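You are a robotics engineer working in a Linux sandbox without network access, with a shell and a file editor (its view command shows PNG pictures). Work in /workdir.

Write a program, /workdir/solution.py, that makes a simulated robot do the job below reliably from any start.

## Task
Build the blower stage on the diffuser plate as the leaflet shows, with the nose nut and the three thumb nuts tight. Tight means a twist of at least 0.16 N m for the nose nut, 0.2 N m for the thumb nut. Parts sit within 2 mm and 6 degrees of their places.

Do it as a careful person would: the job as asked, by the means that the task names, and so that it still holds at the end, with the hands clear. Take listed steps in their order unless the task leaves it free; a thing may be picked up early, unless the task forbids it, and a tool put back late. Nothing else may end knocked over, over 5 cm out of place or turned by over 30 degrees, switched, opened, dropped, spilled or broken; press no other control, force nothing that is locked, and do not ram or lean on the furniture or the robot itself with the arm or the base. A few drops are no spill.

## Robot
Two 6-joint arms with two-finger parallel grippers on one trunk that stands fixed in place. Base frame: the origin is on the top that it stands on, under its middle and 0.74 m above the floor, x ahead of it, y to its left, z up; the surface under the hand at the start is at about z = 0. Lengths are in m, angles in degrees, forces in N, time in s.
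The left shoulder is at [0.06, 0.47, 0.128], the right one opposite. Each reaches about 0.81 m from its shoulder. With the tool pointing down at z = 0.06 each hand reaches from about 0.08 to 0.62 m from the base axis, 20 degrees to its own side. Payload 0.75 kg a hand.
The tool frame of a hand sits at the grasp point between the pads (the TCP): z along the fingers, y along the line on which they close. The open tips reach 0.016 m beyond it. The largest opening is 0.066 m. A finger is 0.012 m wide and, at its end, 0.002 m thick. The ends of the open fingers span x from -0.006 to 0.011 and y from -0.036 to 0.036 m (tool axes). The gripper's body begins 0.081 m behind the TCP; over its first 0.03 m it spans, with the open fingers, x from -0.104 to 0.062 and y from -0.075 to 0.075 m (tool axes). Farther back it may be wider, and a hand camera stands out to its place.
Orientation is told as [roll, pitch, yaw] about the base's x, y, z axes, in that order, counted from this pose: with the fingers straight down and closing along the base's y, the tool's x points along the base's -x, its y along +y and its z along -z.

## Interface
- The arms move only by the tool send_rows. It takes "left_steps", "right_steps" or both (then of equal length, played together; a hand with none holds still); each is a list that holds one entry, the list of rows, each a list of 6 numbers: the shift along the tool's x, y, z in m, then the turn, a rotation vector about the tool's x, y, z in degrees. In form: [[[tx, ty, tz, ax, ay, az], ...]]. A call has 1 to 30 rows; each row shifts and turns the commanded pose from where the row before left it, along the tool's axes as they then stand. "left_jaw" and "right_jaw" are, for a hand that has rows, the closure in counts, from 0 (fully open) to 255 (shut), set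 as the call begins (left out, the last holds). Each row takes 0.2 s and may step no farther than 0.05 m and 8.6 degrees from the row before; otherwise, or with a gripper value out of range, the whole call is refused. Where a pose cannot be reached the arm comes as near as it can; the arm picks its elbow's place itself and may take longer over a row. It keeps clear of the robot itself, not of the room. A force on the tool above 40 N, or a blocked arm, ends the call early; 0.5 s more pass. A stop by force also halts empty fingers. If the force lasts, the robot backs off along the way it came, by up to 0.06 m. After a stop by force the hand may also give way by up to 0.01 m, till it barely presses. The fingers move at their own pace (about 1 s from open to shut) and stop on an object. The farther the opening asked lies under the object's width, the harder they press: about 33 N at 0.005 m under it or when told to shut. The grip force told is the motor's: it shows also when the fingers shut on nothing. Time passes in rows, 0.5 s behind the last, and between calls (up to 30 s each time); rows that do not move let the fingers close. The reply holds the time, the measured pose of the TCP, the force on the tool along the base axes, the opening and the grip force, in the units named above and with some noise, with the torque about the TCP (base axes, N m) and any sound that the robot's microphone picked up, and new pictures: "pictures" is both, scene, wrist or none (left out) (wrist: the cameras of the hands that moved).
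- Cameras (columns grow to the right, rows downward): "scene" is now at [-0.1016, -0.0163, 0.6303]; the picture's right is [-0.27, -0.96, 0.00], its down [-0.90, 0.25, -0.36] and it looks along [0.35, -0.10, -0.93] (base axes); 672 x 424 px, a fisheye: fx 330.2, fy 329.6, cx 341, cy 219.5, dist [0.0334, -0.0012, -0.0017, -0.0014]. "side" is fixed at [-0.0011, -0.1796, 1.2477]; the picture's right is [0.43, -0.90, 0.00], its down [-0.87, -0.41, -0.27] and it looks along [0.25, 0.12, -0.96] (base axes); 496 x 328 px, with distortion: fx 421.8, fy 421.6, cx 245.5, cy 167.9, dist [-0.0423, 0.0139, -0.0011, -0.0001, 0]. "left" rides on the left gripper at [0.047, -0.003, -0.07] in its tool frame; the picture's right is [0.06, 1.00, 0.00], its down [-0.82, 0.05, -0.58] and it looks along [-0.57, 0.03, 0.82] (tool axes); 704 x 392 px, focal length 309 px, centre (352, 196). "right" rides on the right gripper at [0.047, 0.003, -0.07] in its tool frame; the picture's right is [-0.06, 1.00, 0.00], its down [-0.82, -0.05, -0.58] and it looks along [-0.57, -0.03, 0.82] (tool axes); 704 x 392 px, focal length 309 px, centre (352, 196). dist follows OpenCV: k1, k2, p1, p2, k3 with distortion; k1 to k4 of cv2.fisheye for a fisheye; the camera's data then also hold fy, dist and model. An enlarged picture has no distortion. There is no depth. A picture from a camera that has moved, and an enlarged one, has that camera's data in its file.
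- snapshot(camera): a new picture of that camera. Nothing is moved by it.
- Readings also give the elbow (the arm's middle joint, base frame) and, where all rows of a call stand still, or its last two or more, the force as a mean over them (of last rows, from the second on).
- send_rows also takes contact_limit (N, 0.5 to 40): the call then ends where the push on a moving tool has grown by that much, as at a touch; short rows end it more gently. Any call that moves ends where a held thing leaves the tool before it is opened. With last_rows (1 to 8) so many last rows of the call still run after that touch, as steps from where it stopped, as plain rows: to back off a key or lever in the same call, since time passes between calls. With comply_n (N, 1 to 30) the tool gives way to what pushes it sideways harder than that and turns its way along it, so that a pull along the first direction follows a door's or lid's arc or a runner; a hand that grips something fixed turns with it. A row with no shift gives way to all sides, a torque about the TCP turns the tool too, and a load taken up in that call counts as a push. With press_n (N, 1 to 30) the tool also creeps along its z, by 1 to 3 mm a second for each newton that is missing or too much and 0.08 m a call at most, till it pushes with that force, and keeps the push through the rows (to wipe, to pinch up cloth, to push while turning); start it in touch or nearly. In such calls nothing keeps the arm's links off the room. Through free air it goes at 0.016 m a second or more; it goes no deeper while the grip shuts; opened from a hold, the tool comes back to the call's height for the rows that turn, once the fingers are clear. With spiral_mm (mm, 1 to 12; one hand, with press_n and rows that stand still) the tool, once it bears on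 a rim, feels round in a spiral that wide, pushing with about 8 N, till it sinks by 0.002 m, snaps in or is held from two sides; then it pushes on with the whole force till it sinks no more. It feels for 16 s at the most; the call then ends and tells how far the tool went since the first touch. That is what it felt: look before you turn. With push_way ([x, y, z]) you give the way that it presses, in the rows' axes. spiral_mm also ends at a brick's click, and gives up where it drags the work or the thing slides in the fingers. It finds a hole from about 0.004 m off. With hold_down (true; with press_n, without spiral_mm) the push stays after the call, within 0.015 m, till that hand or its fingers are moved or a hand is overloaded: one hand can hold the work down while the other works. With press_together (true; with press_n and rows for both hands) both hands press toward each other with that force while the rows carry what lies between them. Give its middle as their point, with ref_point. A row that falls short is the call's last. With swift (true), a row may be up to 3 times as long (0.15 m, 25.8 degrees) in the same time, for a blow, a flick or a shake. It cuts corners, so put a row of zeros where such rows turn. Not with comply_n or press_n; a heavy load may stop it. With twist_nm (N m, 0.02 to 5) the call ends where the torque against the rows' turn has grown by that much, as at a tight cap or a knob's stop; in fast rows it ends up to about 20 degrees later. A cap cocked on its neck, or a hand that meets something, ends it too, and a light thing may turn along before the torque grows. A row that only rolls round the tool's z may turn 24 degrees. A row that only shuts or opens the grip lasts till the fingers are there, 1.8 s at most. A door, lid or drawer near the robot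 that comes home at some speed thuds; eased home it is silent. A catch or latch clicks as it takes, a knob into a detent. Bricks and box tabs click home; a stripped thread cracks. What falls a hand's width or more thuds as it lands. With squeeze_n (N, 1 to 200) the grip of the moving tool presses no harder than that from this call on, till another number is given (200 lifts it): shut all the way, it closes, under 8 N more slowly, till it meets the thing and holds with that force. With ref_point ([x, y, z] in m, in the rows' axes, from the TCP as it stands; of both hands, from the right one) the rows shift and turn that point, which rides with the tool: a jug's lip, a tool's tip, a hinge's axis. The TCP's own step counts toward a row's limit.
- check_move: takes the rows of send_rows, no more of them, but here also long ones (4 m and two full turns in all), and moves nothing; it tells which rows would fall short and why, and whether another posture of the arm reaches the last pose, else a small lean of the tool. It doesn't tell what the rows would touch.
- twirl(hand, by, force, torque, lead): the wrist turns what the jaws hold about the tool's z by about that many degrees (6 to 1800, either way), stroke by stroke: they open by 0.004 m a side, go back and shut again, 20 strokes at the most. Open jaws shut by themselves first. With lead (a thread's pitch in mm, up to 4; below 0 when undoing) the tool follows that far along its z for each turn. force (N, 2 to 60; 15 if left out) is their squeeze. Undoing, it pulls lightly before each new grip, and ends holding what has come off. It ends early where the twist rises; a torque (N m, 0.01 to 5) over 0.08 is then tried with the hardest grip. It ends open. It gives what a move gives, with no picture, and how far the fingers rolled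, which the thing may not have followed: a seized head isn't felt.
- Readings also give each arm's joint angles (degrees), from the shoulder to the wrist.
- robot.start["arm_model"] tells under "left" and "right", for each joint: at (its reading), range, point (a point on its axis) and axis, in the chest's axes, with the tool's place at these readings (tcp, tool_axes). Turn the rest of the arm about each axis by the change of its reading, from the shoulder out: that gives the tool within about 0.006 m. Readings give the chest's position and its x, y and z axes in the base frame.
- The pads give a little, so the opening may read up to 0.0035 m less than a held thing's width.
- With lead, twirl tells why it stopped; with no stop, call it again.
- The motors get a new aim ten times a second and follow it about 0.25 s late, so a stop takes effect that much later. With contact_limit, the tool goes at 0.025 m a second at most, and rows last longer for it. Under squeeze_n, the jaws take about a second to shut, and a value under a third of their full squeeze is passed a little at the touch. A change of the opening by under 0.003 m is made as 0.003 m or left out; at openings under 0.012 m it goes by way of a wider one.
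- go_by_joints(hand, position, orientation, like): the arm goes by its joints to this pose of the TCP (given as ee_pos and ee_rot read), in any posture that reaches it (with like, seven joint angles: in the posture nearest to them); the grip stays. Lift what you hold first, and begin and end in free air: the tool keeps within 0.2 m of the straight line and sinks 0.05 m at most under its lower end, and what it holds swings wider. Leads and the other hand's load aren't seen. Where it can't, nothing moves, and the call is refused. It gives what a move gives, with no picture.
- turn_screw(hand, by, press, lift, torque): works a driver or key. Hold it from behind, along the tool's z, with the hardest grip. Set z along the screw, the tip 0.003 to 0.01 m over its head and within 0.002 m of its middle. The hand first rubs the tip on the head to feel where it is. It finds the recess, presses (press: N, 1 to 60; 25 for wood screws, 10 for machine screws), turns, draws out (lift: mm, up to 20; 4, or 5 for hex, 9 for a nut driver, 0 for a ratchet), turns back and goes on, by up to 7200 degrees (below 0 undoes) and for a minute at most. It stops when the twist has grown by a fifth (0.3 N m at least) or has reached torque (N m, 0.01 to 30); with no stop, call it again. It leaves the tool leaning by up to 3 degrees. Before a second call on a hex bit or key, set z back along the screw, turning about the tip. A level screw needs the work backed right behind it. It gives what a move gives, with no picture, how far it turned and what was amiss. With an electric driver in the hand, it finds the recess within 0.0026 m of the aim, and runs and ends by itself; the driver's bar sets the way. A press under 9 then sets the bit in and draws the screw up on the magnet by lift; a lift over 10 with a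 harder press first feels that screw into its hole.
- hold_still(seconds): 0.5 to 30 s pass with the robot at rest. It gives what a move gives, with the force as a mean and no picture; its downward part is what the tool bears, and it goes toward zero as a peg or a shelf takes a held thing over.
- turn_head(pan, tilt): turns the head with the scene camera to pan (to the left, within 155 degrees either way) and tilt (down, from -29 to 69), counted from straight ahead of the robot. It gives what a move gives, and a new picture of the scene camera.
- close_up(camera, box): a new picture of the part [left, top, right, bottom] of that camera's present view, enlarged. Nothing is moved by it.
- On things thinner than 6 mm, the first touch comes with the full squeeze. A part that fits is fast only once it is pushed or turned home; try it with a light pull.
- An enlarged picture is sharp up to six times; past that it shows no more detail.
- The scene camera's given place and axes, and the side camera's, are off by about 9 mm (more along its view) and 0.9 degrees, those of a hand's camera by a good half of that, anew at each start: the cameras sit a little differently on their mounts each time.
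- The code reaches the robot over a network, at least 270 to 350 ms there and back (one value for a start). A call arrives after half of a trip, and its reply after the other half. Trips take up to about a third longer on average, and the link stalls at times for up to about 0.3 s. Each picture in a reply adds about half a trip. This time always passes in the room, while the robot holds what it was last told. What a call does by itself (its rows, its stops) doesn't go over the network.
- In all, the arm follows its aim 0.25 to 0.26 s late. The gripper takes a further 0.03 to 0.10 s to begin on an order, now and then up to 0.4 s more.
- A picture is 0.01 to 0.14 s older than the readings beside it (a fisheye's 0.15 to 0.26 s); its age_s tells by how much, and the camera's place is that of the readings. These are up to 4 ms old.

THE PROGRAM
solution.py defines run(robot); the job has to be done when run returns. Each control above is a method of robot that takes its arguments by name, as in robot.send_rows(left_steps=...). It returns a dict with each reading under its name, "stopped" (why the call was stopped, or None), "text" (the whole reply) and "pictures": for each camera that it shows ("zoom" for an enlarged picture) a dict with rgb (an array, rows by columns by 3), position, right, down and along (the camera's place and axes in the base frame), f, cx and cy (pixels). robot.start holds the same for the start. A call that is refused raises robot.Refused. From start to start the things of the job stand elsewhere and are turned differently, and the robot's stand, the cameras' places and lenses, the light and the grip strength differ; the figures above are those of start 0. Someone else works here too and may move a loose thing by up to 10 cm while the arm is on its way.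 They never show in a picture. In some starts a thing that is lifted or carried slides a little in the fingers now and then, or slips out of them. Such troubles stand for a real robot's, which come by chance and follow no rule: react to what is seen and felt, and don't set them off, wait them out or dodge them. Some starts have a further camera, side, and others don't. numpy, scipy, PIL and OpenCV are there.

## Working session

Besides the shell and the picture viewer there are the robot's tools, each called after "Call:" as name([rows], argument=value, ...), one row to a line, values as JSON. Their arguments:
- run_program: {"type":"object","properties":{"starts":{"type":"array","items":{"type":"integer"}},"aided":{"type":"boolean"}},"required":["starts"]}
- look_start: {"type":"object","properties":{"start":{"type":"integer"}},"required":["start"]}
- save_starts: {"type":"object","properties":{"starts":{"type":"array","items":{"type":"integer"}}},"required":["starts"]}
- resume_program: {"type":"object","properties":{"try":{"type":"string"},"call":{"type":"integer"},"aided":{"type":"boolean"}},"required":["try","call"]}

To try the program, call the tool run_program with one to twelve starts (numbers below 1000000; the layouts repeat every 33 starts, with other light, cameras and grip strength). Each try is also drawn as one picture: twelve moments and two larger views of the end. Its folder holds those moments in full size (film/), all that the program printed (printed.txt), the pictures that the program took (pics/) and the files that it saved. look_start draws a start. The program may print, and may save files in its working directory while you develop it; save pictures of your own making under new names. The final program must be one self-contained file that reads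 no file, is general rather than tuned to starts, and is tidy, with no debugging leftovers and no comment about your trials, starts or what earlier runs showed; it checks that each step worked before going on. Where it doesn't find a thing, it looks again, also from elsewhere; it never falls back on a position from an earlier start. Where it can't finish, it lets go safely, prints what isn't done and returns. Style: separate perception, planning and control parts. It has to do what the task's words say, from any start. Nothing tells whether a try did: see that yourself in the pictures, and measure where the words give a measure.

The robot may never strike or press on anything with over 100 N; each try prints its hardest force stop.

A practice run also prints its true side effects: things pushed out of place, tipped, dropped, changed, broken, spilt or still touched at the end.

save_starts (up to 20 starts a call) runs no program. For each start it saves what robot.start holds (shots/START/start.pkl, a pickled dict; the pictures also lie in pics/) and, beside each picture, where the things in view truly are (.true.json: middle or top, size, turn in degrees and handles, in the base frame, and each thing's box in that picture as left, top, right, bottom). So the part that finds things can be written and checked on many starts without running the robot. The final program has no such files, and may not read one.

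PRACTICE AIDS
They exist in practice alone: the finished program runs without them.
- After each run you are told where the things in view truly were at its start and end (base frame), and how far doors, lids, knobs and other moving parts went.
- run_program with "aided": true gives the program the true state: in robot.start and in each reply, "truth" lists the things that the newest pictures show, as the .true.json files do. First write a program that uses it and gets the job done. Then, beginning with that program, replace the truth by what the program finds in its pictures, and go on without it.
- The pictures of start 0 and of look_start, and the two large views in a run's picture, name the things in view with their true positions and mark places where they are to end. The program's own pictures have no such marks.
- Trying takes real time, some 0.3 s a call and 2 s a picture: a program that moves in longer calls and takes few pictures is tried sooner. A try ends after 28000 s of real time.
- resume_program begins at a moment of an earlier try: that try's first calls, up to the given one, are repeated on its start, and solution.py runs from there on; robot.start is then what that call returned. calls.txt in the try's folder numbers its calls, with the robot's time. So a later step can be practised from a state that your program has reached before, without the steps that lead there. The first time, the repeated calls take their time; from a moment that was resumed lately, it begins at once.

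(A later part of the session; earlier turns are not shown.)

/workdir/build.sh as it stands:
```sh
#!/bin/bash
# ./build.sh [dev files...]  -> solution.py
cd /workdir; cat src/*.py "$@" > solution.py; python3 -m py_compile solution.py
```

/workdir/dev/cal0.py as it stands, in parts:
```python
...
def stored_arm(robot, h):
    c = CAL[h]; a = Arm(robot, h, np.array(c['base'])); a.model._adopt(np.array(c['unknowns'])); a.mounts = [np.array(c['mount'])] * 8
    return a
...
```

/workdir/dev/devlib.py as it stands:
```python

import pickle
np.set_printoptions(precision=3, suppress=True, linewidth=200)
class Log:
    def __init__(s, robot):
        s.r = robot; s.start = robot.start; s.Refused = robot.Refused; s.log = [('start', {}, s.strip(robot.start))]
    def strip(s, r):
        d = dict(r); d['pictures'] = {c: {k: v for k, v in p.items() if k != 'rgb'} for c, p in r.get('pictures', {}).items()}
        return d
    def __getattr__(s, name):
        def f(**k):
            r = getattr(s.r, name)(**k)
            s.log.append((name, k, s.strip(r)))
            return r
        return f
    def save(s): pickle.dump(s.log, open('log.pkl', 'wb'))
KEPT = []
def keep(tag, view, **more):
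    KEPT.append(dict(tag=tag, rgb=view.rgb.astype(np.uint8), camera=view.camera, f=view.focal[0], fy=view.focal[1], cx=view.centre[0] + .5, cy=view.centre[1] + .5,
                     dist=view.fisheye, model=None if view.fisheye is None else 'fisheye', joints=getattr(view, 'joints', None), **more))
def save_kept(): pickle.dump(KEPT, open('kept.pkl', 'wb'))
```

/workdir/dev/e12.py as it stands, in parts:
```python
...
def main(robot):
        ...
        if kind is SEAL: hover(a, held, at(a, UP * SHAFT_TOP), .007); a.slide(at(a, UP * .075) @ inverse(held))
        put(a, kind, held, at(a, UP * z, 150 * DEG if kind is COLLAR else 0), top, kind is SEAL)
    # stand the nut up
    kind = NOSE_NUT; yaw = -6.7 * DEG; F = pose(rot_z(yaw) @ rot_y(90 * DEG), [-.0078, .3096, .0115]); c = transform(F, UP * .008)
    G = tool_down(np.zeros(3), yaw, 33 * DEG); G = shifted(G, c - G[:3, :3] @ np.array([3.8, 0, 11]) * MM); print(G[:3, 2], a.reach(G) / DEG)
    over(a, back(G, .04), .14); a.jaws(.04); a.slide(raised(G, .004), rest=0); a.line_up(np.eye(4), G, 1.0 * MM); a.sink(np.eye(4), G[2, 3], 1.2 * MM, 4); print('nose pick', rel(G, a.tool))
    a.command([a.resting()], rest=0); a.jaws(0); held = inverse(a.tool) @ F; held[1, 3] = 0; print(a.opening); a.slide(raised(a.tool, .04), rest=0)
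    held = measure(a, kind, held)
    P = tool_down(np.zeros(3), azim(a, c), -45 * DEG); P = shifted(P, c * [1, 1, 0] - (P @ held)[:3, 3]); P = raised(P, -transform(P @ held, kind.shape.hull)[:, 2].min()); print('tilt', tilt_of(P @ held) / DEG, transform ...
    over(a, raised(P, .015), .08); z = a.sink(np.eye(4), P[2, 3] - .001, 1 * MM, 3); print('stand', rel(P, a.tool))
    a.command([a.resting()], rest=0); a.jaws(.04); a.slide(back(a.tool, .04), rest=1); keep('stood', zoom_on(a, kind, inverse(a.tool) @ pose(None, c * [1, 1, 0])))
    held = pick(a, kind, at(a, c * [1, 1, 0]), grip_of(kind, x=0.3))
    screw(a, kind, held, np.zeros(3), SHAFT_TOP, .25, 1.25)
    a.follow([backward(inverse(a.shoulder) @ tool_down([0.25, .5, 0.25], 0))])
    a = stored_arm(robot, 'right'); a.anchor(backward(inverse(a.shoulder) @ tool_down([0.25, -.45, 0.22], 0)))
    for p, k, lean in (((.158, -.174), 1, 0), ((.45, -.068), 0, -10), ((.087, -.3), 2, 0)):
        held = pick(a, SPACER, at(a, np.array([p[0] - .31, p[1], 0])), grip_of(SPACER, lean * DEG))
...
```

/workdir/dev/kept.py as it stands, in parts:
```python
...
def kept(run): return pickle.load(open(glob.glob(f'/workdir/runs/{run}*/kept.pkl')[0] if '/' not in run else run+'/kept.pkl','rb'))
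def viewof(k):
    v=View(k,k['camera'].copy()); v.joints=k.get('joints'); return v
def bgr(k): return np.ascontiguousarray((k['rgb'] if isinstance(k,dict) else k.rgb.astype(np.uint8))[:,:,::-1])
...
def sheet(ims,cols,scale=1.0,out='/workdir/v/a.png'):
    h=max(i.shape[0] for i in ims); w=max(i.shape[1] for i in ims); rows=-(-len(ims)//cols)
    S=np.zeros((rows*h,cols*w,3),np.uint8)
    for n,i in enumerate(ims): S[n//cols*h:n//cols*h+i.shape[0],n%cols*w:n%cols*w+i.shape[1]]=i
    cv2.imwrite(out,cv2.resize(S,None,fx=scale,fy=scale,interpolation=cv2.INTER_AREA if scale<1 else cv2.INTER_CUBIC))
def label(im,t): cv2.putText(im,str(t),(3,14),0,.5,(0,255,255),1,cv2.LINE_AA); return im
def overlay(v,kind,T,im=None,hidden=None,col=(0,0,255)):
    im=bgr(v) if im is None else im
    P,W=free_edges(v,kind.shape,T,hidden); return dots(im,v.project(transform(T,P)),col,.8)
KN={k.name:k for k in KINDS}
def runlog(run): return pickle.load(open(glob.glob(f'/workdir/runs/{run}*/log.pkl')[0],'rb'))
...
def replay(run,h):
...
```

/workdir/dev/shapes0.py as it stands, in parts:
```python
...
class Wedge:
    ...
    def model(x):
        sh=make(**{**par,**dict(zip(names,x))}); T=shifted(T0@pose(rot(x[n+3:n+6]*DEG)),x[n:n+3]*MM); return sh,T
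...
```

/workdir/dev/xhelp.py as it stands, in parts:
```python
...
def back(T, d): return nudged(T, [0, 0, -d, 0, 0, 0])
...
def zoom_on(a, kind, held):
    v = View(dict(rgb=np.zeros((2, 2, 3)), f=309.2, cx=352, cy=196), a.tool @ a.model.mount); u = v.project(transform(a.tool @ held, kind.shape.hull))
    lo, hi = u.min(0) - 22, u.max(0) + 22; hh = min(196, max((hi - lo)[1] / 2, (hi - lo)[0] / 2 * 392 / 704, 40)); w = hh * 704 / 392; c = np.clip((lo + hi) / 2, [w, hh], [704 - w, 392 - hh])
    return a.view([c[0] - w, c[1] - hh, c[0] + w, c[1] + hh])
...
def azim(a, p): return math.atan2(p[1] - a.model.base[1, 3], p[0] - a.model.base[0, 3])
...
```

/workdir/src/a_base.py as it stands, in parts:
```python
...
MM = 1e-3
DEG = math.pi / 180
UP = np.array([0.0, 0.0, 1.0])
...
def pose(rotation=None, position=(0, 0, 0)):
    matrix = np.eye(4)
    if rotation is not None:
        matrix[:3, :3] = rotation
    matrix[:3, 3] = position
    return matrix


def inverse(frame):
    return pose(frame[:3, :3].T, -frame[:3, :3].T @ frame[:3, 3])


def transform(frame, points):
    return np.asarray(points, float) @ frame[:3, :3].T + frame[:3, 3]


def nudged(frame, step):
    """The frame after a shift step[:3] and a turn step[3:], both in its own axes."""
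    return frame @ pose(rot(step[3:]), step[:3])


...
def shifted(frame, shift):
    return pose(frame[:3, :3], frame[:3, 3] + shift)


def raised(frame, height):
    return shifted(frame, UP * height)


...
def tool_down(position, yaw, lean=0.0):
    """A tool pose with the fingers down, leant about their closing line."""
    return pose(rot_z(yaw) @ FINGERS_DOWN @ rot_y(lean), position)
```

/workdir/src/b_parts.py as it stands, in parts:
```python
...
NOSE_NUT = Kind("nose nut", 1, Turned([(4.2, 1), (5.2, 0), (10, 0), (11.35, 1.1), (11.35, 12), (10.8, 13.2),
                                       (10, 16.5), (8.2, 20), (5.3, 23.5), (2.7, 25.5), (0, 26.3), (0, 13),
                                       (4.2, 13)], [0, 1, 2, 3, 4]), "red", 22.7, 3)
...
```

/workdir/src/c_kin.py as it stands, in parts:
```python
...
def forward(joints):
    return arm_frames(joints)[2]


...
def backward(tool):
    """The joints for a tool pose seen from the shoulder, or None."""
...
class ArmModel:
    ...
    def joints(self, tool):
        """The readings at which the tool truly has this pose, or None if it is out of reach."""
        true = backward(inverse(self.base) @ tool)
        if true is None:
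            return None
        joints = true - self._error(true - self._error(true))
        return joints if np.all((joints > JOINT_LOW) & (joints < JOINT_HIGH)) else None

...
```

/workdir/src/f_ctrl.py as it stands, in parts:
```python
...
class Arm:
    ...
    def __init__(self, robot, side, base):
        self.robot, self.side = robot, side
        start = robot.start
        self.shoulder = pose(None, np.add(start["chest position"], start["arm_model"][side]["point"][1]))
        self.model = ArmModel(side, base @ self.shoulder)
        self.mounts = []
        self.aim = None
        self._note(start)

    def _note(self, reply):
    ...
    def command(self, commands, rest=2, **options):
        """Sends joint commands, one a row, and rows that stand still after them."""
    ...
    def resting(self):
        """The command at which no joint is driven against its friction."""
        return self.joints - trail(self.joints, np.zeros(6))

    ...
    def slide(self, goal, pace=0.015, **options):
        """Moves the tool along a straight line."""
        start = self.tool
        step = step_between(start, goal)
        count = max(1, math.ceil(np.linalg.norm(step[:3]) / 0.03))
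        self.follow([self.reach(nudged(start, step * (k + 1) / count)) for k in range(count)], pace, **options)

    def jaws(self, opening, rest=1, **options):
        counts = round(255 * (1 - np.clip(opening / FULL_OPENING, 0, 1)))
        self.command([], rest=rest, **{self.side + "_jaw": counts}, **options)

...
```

Call:
run_program(starts=[0])

```text
start 0: the program crashed; ended at 156 s after 111 calls; force stops 0; side effects: stage nose is still touched; picture: runs/022_start0/film.png
truly, at the start (base frame, m): diffuser vane middle [0.275, 0.259, 0.011], turned 97.0 degrees; diffuser vane middle [0.163, -0.071, 0.011], turned 149.0 degrees; diffuser vane middle [0.205, 0.182, 0.011], turned 92.0 degrees; diffuser vane middle [0.257, 0.445, 0.011], turned -103.0 degrees; diffuser vane middle [0.059, 0.068, 0.011], turned -85.0 degrees; diffuser vane middle [0.218, 0.232, 0.011], turned -6.0 degrees; diffuser vane middle [0.209, 0.397, 0.011], turned 137.0 degrees; diffuser vane middle [0.436, -0.143, 0.011], turned -77.0 degrees; diffuser vane middle [0.086, 0.226, 0.011], turned -164.0 degrees; shaft collar middle [0.102, 0.343, 0.005], turned -175.0 degrees; labyrinth seal middle [0.381, 0.28, 0.006], turned 106.0 degrees; stage impeller middle [0.505, 0.375, 0.023], turned 130.0 degrees; inlet shroud middle [0.397, -0.417, 0.023], turned -137.0 degrees; spacer sleeve middle [0.158, -0.174, 0.008], turned 70.0 degrees; spacer sleeve middle [0.087, -0.3, 0.008], turned -27.0 degrees; spacer sleeve middle [0.45, -0.068, 0.008], turned -170.0 degrees
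truly, at the end (base frame, m): diffuser vane middle [0.275, 0.259, 0.011], turned 97.0 degrees; diffuser vane middle [0.163, -0.071, 0.011], turned 149.0 degrees; diffuser vane middle [0.205, 0.182, 0.011], turned 92.0 degrees; diffuser vane middle [0.257, 0.445, 0.011], turned -103.0 degrees; diffuser vane middle [0.059, 0.068, 0.011], turned -85.0 degrees; diffuser vane middle [0.218, 0.232, 0.011], turned -6.0 degrees; diffuser vane middle [0.209, 0.397, 0.011], turned 137.0 degrees; diffuser vane middle [0.436, -0.143, 0.011], turned -77.0 degrees; diffuser vane middle [0.086, 0.226, 0.011], turned -164.0 degrees; shaft collar middle [0.31, 0.0, 0.041], turned -16.0 degrees; labyrinth seal middle [0.31, 0.0, 0.038], turned 74.0 degrees; stage impeller middle [0.31, 0.0, 0.069], turned 80.0 degrees; inlet shroud middle [0.397, -0.417, 0.023], turned -137.0 degrees; spacer sleeve middle [0.158, -0.174, 0.008], turned 70.0 degrees; spacer sleeve middle [0.087, -0.3, 0.008], turned -27.0 degrees; nose nut middle [0.319, 0.309, 0.052], turned 88.0 degrees
shaft collar pick [ 0.1  0.6 -0.  -0.1  0.2 -0.1] 0.98 [-208.3  342.5    0.2] 0.0205 16.5
 held 0.97 [ 0.4  0.3  0.  -0.  -0.1  0. ]
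 try [-0.4 -0.3  6.3] [-1.4 -0.9  0.  -0.2  0.6  0.2]
 try [-0.  -0.7  6.6] [-0.6 -1.   0.1  0.5 -0.6 -0.2]
 try [-0.6  0.5  8. ] [ 0.3  0.5 -5.7  2.3 -2.1 -0.2]
 seat [ 0.5  1.   0.6  0.1 -0.4 -0.3]
labyrinth seal pick [ 0.3 -0.3 -0.7  0.1  0.1 -0.5] 0.9 [ 70.3 280.6   0.1] 0.0396 87.3
 held 0.79 [-0.7  0.4  0.  -0.1  0.4  0. ]
 try [ 0.4 -0.1  4.6] [-1.8 -0.  -7.8 -0.2  1.   0.2]
 seat [-1.9 -0.   4.3 -0.2  1.1  0.2]
impeller pick [ 1.6  0.   0.4  0.1  0.9 -0.2] 0.82 [194.2 375.    0.3] 0.0172 121.4
 held 0.83 [-0.3  0.4  0.2  0.1 -0.1  0.1]
 try [-0.2  0.5  5.5] [ 0.3  0.4 -5.8  0.6 -0.1  0.3]
 seat [-0.5 -0.5  0.5 -0.1  0.6 -0.3]
[-0.541  0.064 -0.839] [-24.65   24.132 105.117 -11.571  83.127 -15.841]
nose pick [ 0.2  0.7 -0.6 -0.1 -0.   0.2]
0.0208
 held 0.88 [ 0.2  0.3  0.7  0.5  0.2 -0.2]
tilt 12.276150441703207 0.0020040497370839606
Traceback (most recent call last):
  File "solution.py", line 901, in run
    try: main(robot)
         ~~~~^^^^^^^
  File "solution.py", line 982, in main
    over(a, raised(P, .015), .08); z = a.sink(np.eye(4), P[2, 3] - .001, 1 * MM, 3); print('stand', rel(P, a.tool))
    ~~~~^^^^^^^^^^^^^^^^^^^^^^^^^
  File "solution.py", line 914, in over
    a.follow([q for q in (a.model.joints(up), a.model.joints(top)) if q is not None] + [a.reach(T)], rest=1)
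                                                                                        ~~~~~~~^^^
  File "solution.py", line 785, in reach
    raise Trouble(f"a pose is out of the {self.side} arm's reach")
<run_path>.Trouble: a pose is out of the left arm's reach
```

```bash
cd /workdir && python3 - <<'E'
s=open('dev/e12.py').read()
a=s.index("    P = tool_down(np.zeros(3), azim(a, c), -45"); b=s.index("; print('tilt'")
s=s[:a]+'''    for turn in (0, 15, 30, 45, 60, 75, 90):
        P = tool_down(np.zeros(3), azim(a, c) + turn * DEG, -45 * DEG); P = shifted(P, c * [1, 1, 0] - (P @ held)[:3, 3]); P = raised(P, -transform(P @ held, kind.shape.hull)[:, 2].min())
        if a.model.joints(P) is not None and a.model.joints(back(P, .05)) is not None and a.model.joints(P)[2] < 160 * DEG: break
    print(turn, a.model.joints(P) / DEG)'''+s[b:]
open('dev/e12.py','w').write(s)
E
./build.sh dev/devlib.py dev/cal0.py dev/xhelp.py dev/e12.py; cat > /tmp/a.py <<'E'
exec(open('/workdir/dev/kept.py').read())
for t in range(0,181,15):
    P=tool_down([.256,-.16,.01-.128],math.atan2(-.16,.256)+t*DEG,-45*DEG); q=backward(P); print(t,None if q is None else q/DEG)
E
python3 /tmp/a.py
```

```text
0 [ -32.005   -1.956  160.172 -180.      23.216  180.   ]
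15 [ -44.47    -0.784  158.455  133.708   26.817 -157.146]
30 [ -53.483    2.228  153.826  101.792   34.412 -145.814]
45 [ -58.322    6.199  147.325   80.467   42.783 -141.553]
60 [ -59.889   10.525  139.855   65.182   51.126 -140.623]
75 [ -59.224   14.882  132.034   53.5     59.284 -141.644]
90 [ -57.084   19.08   124.297   44.036   67.126 -144.096]
105 [ -53.965   22.976  116.983   35.905   74.464 -147.754]
120 [ -50.188   26.438  110.401   28.507   81.065 -152.503]
135 [ -45.968   29.333  104.849   21.42    86.656 -158.261]
150 [ -41.459   31.529  100.614   14.371   90.945 -164.914]
165 [ -36.774   32.904   97.951    7.23    93.656 -172.263]
180 [ -32.005   33.373   97.042    0.      94.585 -180.   ]
```

```bash
cd /workdir && sed -i 's/a.model.joints(P)\[2\] < 160 \* DEG/a.model.joints(P)[4] > 45 * DEG/' dev/e12.py && ./build.sh dev/devlib.py dev/cal0.py dev/xhelp.py dev/e12.py
```

```text
(no output)
```

Call:
run_program(starts=[0])

```text
start 0: the program crashed; ended at 271 s after 158 calls; force stops 0; side effects: stage spacer0 is still touched; picture: runs/023_start0/film.png
truly, at the start (base frame, m): diffuser vane middle [0.275, 0.259, 0.011], turned 97.0 degrees; diffuser vane middle [0.163, -0.071, 0.011], turned 149.0 degrees; diffuser vane middle [0.205, 0.182, 0.011], turned 92.0 degrees; diffuser vane middle [0.257, 0.445, 0.011], turned -103.0 degrees; diffuser vane middle [0.059, 0.068, 0.011], turned -85.0 degrees; diffuser vane middle [0.218, 0.232, 0.011], turned -6.0 degrees; diffuser vane middle [0.209, 0.397, 0.011], turned 137.0 degrees; diffuser vane middle [0.436, -0.143, 0.011], turned -77.0 degrees; diffuser vane middle [0.086, 0.226, 0.011], turned -164.0 degrees; shaft collar middle [0.102, 0.343, 0.005], turned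 -175.0 degrees; labyrinth seal middle [0.381, 0.28, 0.006], turned 106.0 degrees; stage impeller middle [0.505, 0.375, 0.023], turned 130.0 degrees; inlet shroud middle [0.397, -0.417, 0.023], turned -137.0 degrees; spacer sleeve middle [0.158, -0.174, 0.008], turned 70.0 degrees; spacer sleeve middle [0.087, -0.3, 0.008], turned -27.0 degrees; spacer sleeve middle [0.45, -0.068, 0.008], turned -170.0 degrees
truly, at the end (base frame, m): diffuser vane middle [0.275, 0.259, 0.011], turned 97.0 degrees; diffuser vane middle [0.163, -0.071, 0.011], turned 149.0 degrees; diffuser vane middle [0.205, 0.182, 0.011], turned 92.0 degrees; diffuser vane middle [0.257, 0.445, 0.011], turned -103.0 degrees; diffuser vane middle [0.059, 0.068, 0.011], turned -85.0 degrees; diffuser vane middle [0.218, 0.232, 0.011], turned -6.0 degrees; diffuser vane middle [0.209, 0.397, 0.011], turned 137.0 degrees; diffuser vane middle [0.436, -0.143, 0.011], turned -77.0 degrees; diffuser vane middle [0.086, 0.226, 0.011], turned -164.0 degrees; shaft collar middle [0.31, 0.001, 0.041], turned -17.0 degrees; labyrinth seal middle [0.31, 0.0, 0.038], turned 74.0 degrees; stage impeller middle [0.31, 0.0, 0.069], turned 80.0 degrees; inlet shroud middle [0.397, -0.417, 0.023], turned -137.0 degrees; spacer sleeve middle [0.158, -0.173, 0.038], turned 70.0 degrees; spacer sleeve middle [0.087, -0.3, 0.008], turned -27.0 degrees; nose nut middle [0.31, 0.0, 0.112], turned 16.0 degrees
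.  -0.3  1.   0.4]
 try [-0.3 -1.5  8.5] [-0.9 -1.7 -0.   0.2 -0.2  0.1]
 try [-0.3  0.9  7.5] [ 0.7  0.8 -9.1  2.  -2.1 -0.3]
 seat [ 1.4  1.2  0.6  0.3 -0.5 -0.3]
labyrinth seal pick [ 0.2 -0.2  0.   0.1  0.  -0.3] 0.9 [ 70.4 280.6   0.2] 0.0396 92.7
 held 0.81 [-0.   0.4 -0.   0.   0.2  0. ]
 try [ 0.8 -0.3  6.9] [-1.1 -0.2 -5.6 -0.   0.7 -0.1]
 seat [-1.8 -0.1  4.3 -0.   1.1 -0.1]
impeller pick [-1.   0.6 -0.6 -0.3 -0.  -0. ] 0.81 [194.3 374.9   0.2] 0.0172 129.9
 held 0.78 [-0.3  0.2  0.2  0.1  0.  -0. ]
 try [ 0.3 -0.   6.5] [ 0.2  0.2 -4.6  0.3  0.2  0.1]
 seat [-0.5  0.   0.2  0.   0.3 -0.1]
[-0.541  0.064 -0.839] [-24.65   24.132 105.117 -11.571  83.127 -15.841]
nose pick [-0.6  0.6 -0.5 -0.1  0.2  0.4]
0.0208
 held 0.92 [ 0.6  0.3  1.1  0.6  0.1 -0.2]
60 [ -60.817    7.829  139.927   61.247   53.402 -140.045]
tilt 11.97584641753264 0.002336929483789607
stand [ 0.5  8.  -1.  -2.2  0.3  2. ]
nose nut pick [-0.8 -0.6 -1.   0.5 -0.3 -0. ] 0.2 [ -3.6 314.7   0. ] 0.0208 188.6
 held 0.84 [-2.7  0.4 -0.2 -0.2  2.3  0.2]
 nut [-0.1 -0.1  5.1] [ 0.1  0.1 -3.6  0.   1.5  0. ]
    245.5 the force on the tool changed by as much as was asked; the commanded pose is now the measured one ['stopped: the force on the tool changed by as much as was asked; the commanded pose is now the measured one', 'fingers rolled: 162.0', 'strokes: 3']
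    [   1.5    1.3   51.1    2.     1.  -110.4] 0.066 [-61.158  39.406  40.388  -2.15  100.822 108.648]
spacer sleeve pick [ 0.  -0.5 -1.1  0.1  0.1 -0.2] 0.73 [-151.4 -174.2   -0.1] 0.0149 269.4
Traceback (most recent call last):
  File "solution.py", line 901, in run
    try: main(robot)
         ~~~~^^^^^^^
  File "solution.py", line 993, in main
    put(a, SPACER, held, at(a, STUDS[k] + UP * PLATE_TOP), STUD_TOP)
    ~~~^^^^^^^^^^^^^^^^^^^^^^^^^^^^^^^^^^^^^^^^^^^^^^^^^^^^^^^^^^^^^
  File "solution.py", line 938, in put
    if not there: hover(a, held, entry, .007)
                  ~~~~~^^^^^^^^^^^^^^^^^^^^^^
  File "solution.py", line 934, in hover
    q = a.reach(goal @ inverse(held)); L = np.linalg.norm(forward(q)[:2, 3]); q[1] -= (gap + .012) / L
  File "solution.py", line 785, in reach
    raise Trouble(f"a pose is out of the {self.side} arm's reach")
<run_path>.Trouble: a pose is out of the right arm's reach
```

```bash
cd /workdir && cat > /tmp/a.py <<'E'
exec(open('/workdir/dev/kept.py').read())
K=kept('023'); ims=[]
for k in K[9:]:
    v=viewof(k); im=bgr(k).copy()
    if 'kind' in k: overlay(v,KN[k['kind']],k['frame'],im,col=(255,255,0))
    ims.append(label(im,k['tag']+' '+k.get('kind','')))
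sheet(ims[:6],3,0.9)
for i,(n,k,r) in enumerate(runlog('023')):
    if n=='twirl': print(k); print(r['text']); print(runlog('023')[i-2][2]['text'])
E
python3 /tmp/a.py
```

```text
{'hand': 'left', 'by': 720, 'force': 15, 'torque': 0.25, 'lead': 1.25}
clock: 245.5
left_ee_pos: [0.309, 0.0026, 0.1755]
left_ee_rot: [0.1, -2.2, -170.2]
left_wrist_force: [-4.8, 10.2, -6.0]
left_ft_torque: [-0.15, -0.13, 0.03]
left_opening: 0.066
left_grasp_force: 0.0
left_joint angles: [61.2, 39.3, 0.0, 40.6, 2.1, 100.7, -108.7]
left_elbow: [0.174, 0.263, 0.3219]
right_ee_pos: [0.249, -0.4998, 0.2478]
right_ee_rot: [0.0, 0.6, 0.0]
right_wrist_force: [-0.5, 0.0, -0.2]
right_ft_torque: [-0.03, -0.01, 0.01]
right_opening: 0.066
right_grasp_force: 0.0
right_joint angles: [-8.8, -31.3, 0.0, 115.2, -0.1, 96.7, -8.9]
right_elbow: [-0.044, -0.454, 0.4151]
chest position: [-0.0, -0.0, 0.128]
chest axes: [[1.0, 0.0, 0.0], [0.0, 1.0, 0.0], [0.0, 0.0, 1.0]]
head pan, tilt: [-15.6, 68.8]
stopped: the force on the tool changed by as much as was asked; the commanded pose is now the measured one
fingers rolled: 162.0
strokes: 3
clock: 200.8
left_ee_pos: [0.3122, -0.0002, 0.1208]
left_ee_rot: [-1.7, -0.5, -59.4]
left_wrist_force: [-2.1, 5.0, 11.0]
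left_ft_torque: [0.19, 0.11, -0.01]
left_opening: 0.0208
left_grasp_force: 33.2
left_joint angles: [61.1, 38.0, 0.0, 53.3, 1.7, 88.1, 1.6]
left_elbow: [0.172, 0.2668, 0.3279]
right_ee_pos: [0.2491, -0.4998, 0.2478]
right_ee_rot: [0.0, 0.6, 0.0]
right_wrist_force: [0.0, -0.5, 0.1]
right_ft_torque: [0.02, 0.0, 0.01]
right_opening: 0.066
right_grasp_force: 0.0
right_joint angles: [-8.8, -31.3, 0.0, 115.2, -0.1, 96.7, -8.9]
right_elbow: [-0.044, -0.454, 0.4151]
left joints allow a turn about the tool's z of: [170.0, -170.0]
chest position: [-0.0, -0.0, 0.128]
chest axes: [[1.0, 0.0, 0.0001], [0.0, 1.0, 0.0], [-0.0001, 0.0, 1.0]]
head pan, tilt: [-15.6, 68.8]
```

View /workdir/v/a.png

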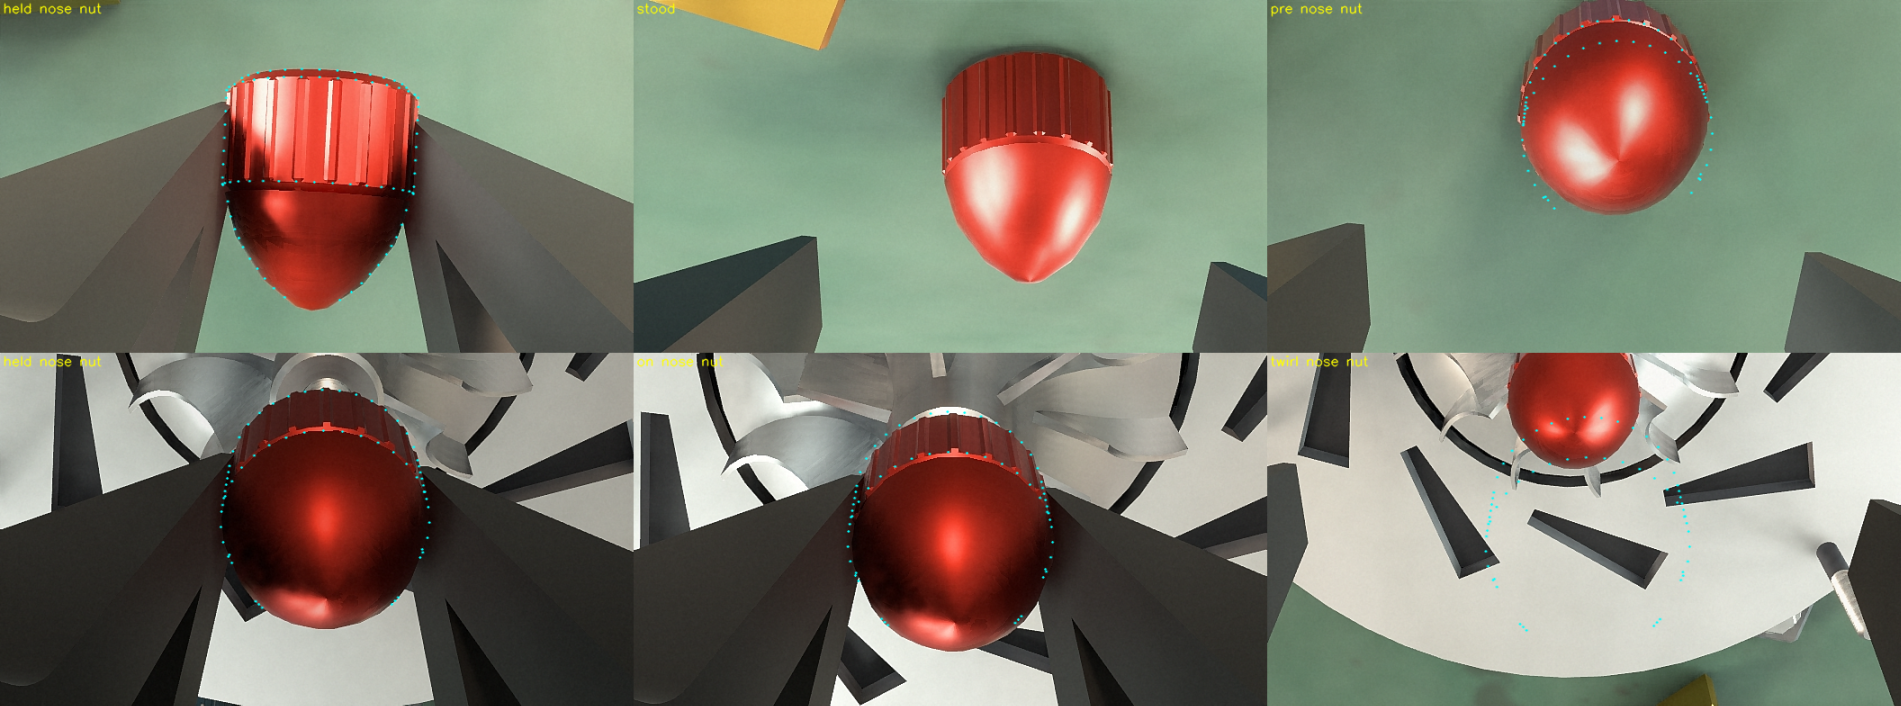

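```bash
cd /workdir && grep -n -B3 -A1 twirl runs/023*/calls.txt | cut -c1-150; cat > /tmp/a.py <<'E'
exec(open('/workdir/dev/kept.py').read())
L=runlog('023'); n=[i for i,l in enumerate(L) if l[0]=='twirl'][0]
R=[r for r in replay('023','left') if r[0]<n][-1]
k=[k for k in kept('023') if k['tag']=='held'][-1]
open('/workdir/dev/res13.py','w').write('\nAIM=%r\nHELD=%r\nSH=%r\n'%(R[3].tolist(),(inverse(k['tool'])@k['frame']).tolist(),{h:L[0][2]['arm_model'][h]['point'] for h in('left','right')}))
print(n,R[0],R[3]/DEG,R[4]/DEG)
E
python3 /tmp/a.py
cat > dev/e13.py <<'E'

def main(robot):
    robot.start = dict(robot.start); robot.start['arm_model'] = {h: dict(point=SH[h]) for h in SH}; robot.start['pictures'] = {}
    r = robot.hold_still(seconds=0.5); robot.start.update({k: v for k, v in r.items() if k != 'pictures'})
    a = stored_arm(robot, 'left'); a.aim = forward(np.array(AIM)); held = np.array(HELD)
    def state(t):
        F = a.tool @ held; r = a.reply
        print(t, r['clock'], (F[:3, 3] / MM).round(1), 'q6', round(a.joints[5] / DEG, 1), 'lag', ((a.joints - backward(a.aim)) / DEG).round(2), 'T', r['left_ft_torque'][2], 'F', r['left_wrist_force'], r['left_opening'], r['stopped'], r.get('sound', ''))
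    def roll(to, step=22, **o):
        q = backward(a.aim); n = math.ceil(abs(to - q[5] / DEG) / step); d = round((to - q[5] / DEG) / n, 2)
        a._note(robot.send_rows(left_steps=[[[0, 0, 0, 0, 0, d]] * n], **o)); a.aim = forward(a.joints) if a.reply['stopped'] else nudged(a.aim, [0, 0, 0, 0, 0, d * n * DEG])
    state('start')
    for n in range(14):
        roll(150, twist_nm=.12); state('turn')
        if a.reply['stopped']: print(a.reply['text'].split('\n')[-3:]); break
        z = (a.tool @ held)[2, 3]
        a.command([a.resting()], rest=0); a.jaws(.031); roll(-150); state('back'); a.jaws(0)
    for n in range(12):
        roll(backward(a.aim)[5] / DEG + 4, 2); state('tight')
        if a.joints[5] > 160 * DEG: break
    a.jaws(.04); state('open'); a.slide(raised(a.tool, .04)); keep('end', zoom_on(a, NOSE_NUT, inverse(a.tool) @ pose(None, UP * .092)))
E
./build.sh dev/devlib.py dev/cal0.py dev/xhelp.py dev/res13.py dev/e13.py
```

```text
140-140 199.4 s send_rows
141-141 200.8 s send_rows
142-142 201.1 s close_up
143:143 245.5 s twirl
144-144 245.8 s close_up
143 141 [-61.147  38.682  52.926  -1.759  88.186  -1.692] [-61.162  38.02   53.346  -1.685  88.082  -1.706]
```

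Call:
resume_program(try="023_start0", call=142)

```text
start 0: the program ran to its end; ended at 301 s after 52 calls; force stops 0; side effects: none; picture: runs/024_start0/film.png
truly, at the start (base frame, m): diffuser vane middle [0.275, 0.259, 0.011], turned 97.0 degrees; diffuser vane middle [0.163, -0.071, 0.011], turned 149.0 degrees; diffuser vane middle [0.205, 0.182, 0.011], turned 92.0 degrees; diffuser vane middle [0.257, 0.445, 0.011], turned -103.0 degrees; diffuser vane middle [0.059, 0.068, 0.011], turned -85.0 degrees; diffuser vane middle [0.218, 0.232, 0.011], turned -6.0 degrees; diffuser vane middle [0.209, 0.397, 0.011], turned 137.0 degrees; diffuser vane middle [0.436, -0.143, 0.011], turned -77.0 degrees; diffuser vane middle [0.086, 0.226, 0.011], turned -164.0 degrees; shaft collar middle [0.102, 0.343, 0.005], turned -175.0 degrees; labyrinth seal middle [0.381, 0.28, 0.006], turned 106.0 degrees; stage impeller middle [0.505, 0.375, 0.023], turned 130.0 degrees; inlet shroud middle [0.397, -0.417, 0.023], turned -137.0 degrees; spacer sleeve middle [0.158, -0.174, 0.008], turned 70.0 degrees; spacer sleeve middle [0.087, -0.3, 0.008], turned -27.0 degrees; spacer sleeve middle [0.45, -0.068, 0.008], turned -170.0 degrees
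truly, at the end (base frame, m): diffuser vane middle [0.275, 0.259, 0.011], turned 97.0 degrees; diffuser vane middle [0.163, -0.071, 0.011], turned 149.0 degrees; diffuser vane middle [0.205, 0.182, 0.011], turned 92.0 degrees; diffuser vane middle [0.257, 0.445, 0.011], turned -103.0 degrees; diffuser vane middle [0.059, 0.068, 0.011], turned -85.0 degrees; diffuser vane middle [0.218, 0.232, 0.011], turned -6.0 degrees; diffuser vane middle [0.209, 0.397, 0.011], turned 137.0 degrees; diffuser vane middle [0.436, -0.143, 0.011], turned -77.0 degrees; diffuser vane middle [0.086, 0.226, 0.011], turned -164.0 degrees; shaft collar middle [0.31, 0.001, 0.041], turned -18.0 degrees; labyrinth seal middle [0.31, 0.0, 0.038], turned 74.0 degrees; stage impeller middle [0.31, 0.0, 0.069], turned 79.0 degrees; inlet shroud middle [0.397, -0.417, 0.023], turned -137.0 degrees; spacer sleeve middle [0.158, -0.174, 0.008], turned 70.0 degrees; spacer sleeve middle [0.087, -0.3, 0.008], turned -27.0 degrees; nose nut middle [0.31, 0.0, 0.105], turned -168.0 degrees
 0.59] T -0.03 F [-0.2, -1.1, -1.2] 0.0307 None 
turn 259.4 [ 3.5 -2.7 95.7] q6 149.1 lag [ 0.01  1.43  0.57 -0.   -0.1  -0.86] T 0.01 F [1.0, -2.0, 0.0] 0.0208 None 
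back 265.3 [ 0.1 -4.6 95.5] q6 -149.0 lag [-0.02  1.42  0.54  0.03 -0.22  0.94] T 0.03 F [-0.5, 0.6, -1.9] 0.0307 None 
turn 270.1 [ 3.7 -3.2 94.8] q6 149.4 lag [-0.01  1.6   0.36  0.   -0.03 -0.69] T 0.05 F [-1.6, 1.3, -2.1] 0.0205 None 
back 275.9 [ 0.3 -4.5 95.6] q6 -149.3 lag [-0.    1.34  0.5   0.08 -0.02  0.63] T 0.01 F [-4.5, 7.8, -3.7] 0.0317 None 
turn 280.6 [ 3.1  3.1 95.5] q6 72.6 lag [ 0.  0.  0. -0.  0.  0.] T -0.05 F [0.2, 0.9, 0.4] 0.0208 stopped in row 13 (left hand): the torque grew by the amount asked; the commanded pose is now the measured one 
['chest axes: [[1.0, 0.0, 0.0], [0.0, 1.0, 0.0], [0.0, 0.0, 1.0]]', 'head pan, tilt: [-15.6, 68.8]', 'stopped in row 13 (left hand): the torque grew by the amount asked; the commanded pose is now the measured one']
tight 281.8 [ 3.2  3.  95.5] q6 75.8 lag [ 0.02  0.05 -0.09 -0.04  0.09 -0.78] T 0.08 F [-2.4, 3.9, 0.1] 0.0208 None 
tight 283.0 [ 3.4  2.7 95.5] q6 79.6 lag [ 0.02  0.06 -0.1  -0.06  0.08 -0.98] T 0.08 F [-1.3, 3.7, 0.6] 0.0208 None 
tight 284.2 [ 3.6  2.5 95.5] q6 83.0 lag [-0.    0.06 -0.11  0.01  0.07 -1.6 ] T 0.13 F [-2.3, 4.2, 0.4] 0.0208 None 
tight 285.4 [ 3.8  2.2 95.5] q6 87.1 lag [ 0.02  0.07 -0.12 -0.01  0.07 -1.48] T 0.17 F [-1.6, 4.6, 0.1] 0.0208 None 
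tight 286.6 [ 4.   2.  95.6] q6 90.8 lag [ 0.    0.07 -0.15  0.05  0.08 -1.8 ] T 0.23 F [-2.9, 5.6, -0.5] 0.0208 None 
tight 287.9 [ 4.5  1.6 95.6] q6 94.8 lag [ 0.01  0.15 -0.28  0.11  0.14 -1.79] T 0.25 F [-2.3, 2.5, -0.2] 0.0208 None 
tight 289.1 [ 5.1  1.5 95.6] q6 98.7 lag [ 0.08  0.19 -0.36  0.06  0.18 -1.82] T 0.28 F [6.9, -12.0, 8.2] 0.0208 None 
tight 290.3 [ 5.9  1.2 95.8] q6 103.0 lag [ 0.1   0.17 -0.36  0.19  0.08 -1.61] T 0.12 F [-0.7, 2.3, -1.0] 0.0208 None 
tight 291.5 [ 6.7  0.9 95.6] q6 106.9 lag [ 0.1   0.1  -0.19  0.38 -0.19 -1.72] T 0.19 F [1.8, -1.0, -0.3] 0.0205 None 
tight 292.7 [ 7.5  0.7 95.6] q6 110.8 lag [ 0.19  0.08 -0.14  0.35 -0.32 -1.73] T 0.21 F [1.5, -0.4, -0.9] 0.0205 None 
tight 293.9 [ 8.3  0.2 95.5] q6 114.9 lag [ 0.27  0.13 -0.22  0.31 -0.41 -1.65] T 0.27 F [6.4, -7.3, 1.6] 0.0205 None 
tight 295.1 [10.8 -0.6 95.7] q6 119.0 lag [ 0.4   0.12 -0.25  0.5  -0.83 -1.52] T 0.12 F [9.9, -11.6, 0.9] 0.0185 None 
open 298.0 [18.1  0.3 97.5] q6 118.9 lag [ 0.9   0.19 -0.68  1.05 -1.12 -1.64] T -0.02 F [-0.6, 2.7, -1.0] 0.0399 None
```

```bash
cd /workdir && cut -c1-170 runs/024*/printed.txt | head -24; grep -o "sound.*" -r runs/024*/printed.txt | head; cat > /tmp/a.py <<'E'
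exec(open('/workdir/dev/kept.py').read())
for n,k,r in runlog('024'):
    t=[l for l in r['text'].split('\n') if not l.startswith(('left_', 'right_', 'chest', 'head', 'clock','left joints'))]
    if t: print(r['clock'],t)
print(runlog('024')[3][2].keys())
sheet([bgr(k) for k in kept('024')],1)
E
python3 /tmp/a.py
```

```text
start 202.6 [ 0.1 -0.1 98.9] q6 -1.7 lag [-0.01 -0.66  0.4   0.07 -0.09 -0.01] T -0.01 F [-2.8, 4.6, 11.7] 0.0208 None 
turn 205.7 [ 0.7 -1.  96.1] q6 149.6 lag [-0.09 -0.52  0.7   0.02  1.21 -0.41] T 0.06 F [-9.9, 17.9, 8.8] 0.0205 None 
back 211.6 [-2.3 -2.5 96.9] q6 -149.2 lag [0.01 1.48 0.24 0.07 0.12 0.82] T 0.02 F [0.9, -2.1, -1.0] 0.0314 None 
turn 216.4 [ 1.5 -1.5 96.1] q6 149.0 lag [ 0.01  1.47  0.41  0.09 -0.16 -1.01] T 0.05 F [-2.0, 2.3, -0.7] 0.0205 None 
back 222.2 [-1.2 -3.9 98.2] q6 -149.4 lag [-0.01  1.49 -0.    0.09  0.13  0.64] T -0.02 F [4.9, -8.6, 2.2] 0.0314 None 
turn 227.1 [ 2.9 -2.6 96.8] q6 149.0 lag [ 0.04  1.56  0.14  0.07 -0.09 -0.94] T 0.03 F [2.3, -3.7, 1.2] 0.0208 None 
back 232.9 [-0.7 -3.7 97.1] q6 -149.3 lag [-0.03  1.35  0.58  0.1  -0.06  0.72] T 0.01 F [-4.4, 6.9, -3.7] 0.031 None 
turn 237.9 [ 3.  -2.7 96.4] q6 149.1 lag [-0.02  1.4   0.63  0.05 -0.2  -0.9 ] T 0.03 F [-2.0, 3.1, -0.2] 0.0205 None 
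back 243.8 [-0.4 -4.3 96.8] q6 -149.3 lag [-0.02  1.4   0.47  0.08 -0.05  0.77] T -0.02 F [-3.7, 8.4, -3.8] 0.0307 None 
turn 248.7 [ 3.4 -2.7 96.1] q6 149.7 lag [ 0.04  1.49  0.45  0.01 -0.01 -0.3 ] T 0.03 F [1.9, -3.6, -0.4] 0.0208 None 
back 254.6 [-0.4 -4.4 96.5] q6 -149.4 lag [-0.03  1.41  0.44 -0.01 -0.    0.59] T -0.03 F [-0.2, -1.1, -1.2] 0.0307 None 
turn 259.4 [ 3.5 -2.7 95.7] q6 149.1 lag [ 0.01  1.43  0.57 -0.   -0.1  -0.86] T 0.01 F [1.0, -2.0, 0.0] 0.0208 None 
back 265.3 [ 0.1 -4.6 95.5] q6 -149.0 lag [-0.02  1.42  0.54  0.03 -0.22  0.94] T 0.03 F [-0.5, 0.6, -1.9] 0.0307 None 
turn 270.1 [ 3.7 -3.2 94.8] q6 149.4 lag [-0.01  1.6   0.36  0.   -0.03 -0.69] T 0.05 F [-1.6, 1.3, -2.1] 0.0205 None 
back 275.9 [ 0.3 -4.5 95.6] q6 -149.3 lag [-0.    1.34  0.5   0.08 -0.02  0.63] T 0.01 F [-4.5, 7.8, -3.7] 0.0317 None 
turn 280.6 [ 3.1  3.1 95.5] q6 72.6 lag [ 0.  0.  0. -0.  0.  0.] T -0.05 F [0.2, 0.9, 0.4] 0.0208 stopped in row 13 (left hand): the torque grew by the amount asked; the
['chest axes: [[1.0, 0.0, 0.0], [0.0, 1.0, 0.0], [0.0, 0.0, 1.0]]', 'head pan, tilt: [-15.6, 68.8]', 'stopped in row 13 (left hand): the torque grew by the amount asked; 
tight 281.8 [ 3.2  3.  95.5] q6 75.8 lag [ 0.02  0.05 -0.09 -0.04  0.09 -0.78] T 0.08 F [-2.4, 3.9, 0.1] 0.0208 None 
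tight 283.0 [ 3.4  2.7 95.5] q6 79.6 lag [ 0.02  0.06 -0.1  -0.06  0.08 -0.98] T 0.08 F [-1.3, 3.7, 0.6] 0.0208 None 
tight 284.2 [ 3.6  2.5 95.5] q6 83.0 lag [-0.    0.06 -0.11  0.01  0.07 -1.6 ] T 0.13 F [-2.3, 4.2, 0.4] 0.0208 None 
tight 285.4 [ 3.8  2.2 95.5] q6 87.1 lag [ 0.02  0.07 -0.12 -0.01  0.07 -1.48] T 0.17 F [-1.6, 4.6, 0.1] 0.0208 None 
tight 286.6 [ 4.   2.  95.6] q6 90.8 lag [ 0.    0.07 -0.15  0.05  0.08 -1.8 ] T 0.23 F [-2.9, 5.6, -0.5] 0.0208 None 
tight 287.9 [ 4.5  1.6 95.6] q6 94.8 lag [ 0.01  0.15 -0.28  0.11  0.14 -1.79] T 0.25 F [-2.3, 2.5, -0.2] 0.0208 None 
tight 289.1 [ 5.1  1.5 95.6] q6 98.7 lag [ 0.08  0.19 -0.36  0.06  0.18 -1.82] T 0.28 F [6.9, -12.0, 8.2] 0.0208 None 
201.1 ['2.85 times; it has an f, cx and cy of its own']
280.6 ['stopped in row 13 (left hand): the torque grew by the amount asked; the commanded pose is now the measured one']Traceback (most recent call last):
  File "/tmp/a.py", line 4, in <module>
    if t: print(r['clock'],t)
                ~^^^^^^^^^
KeyError: 'clock'
```

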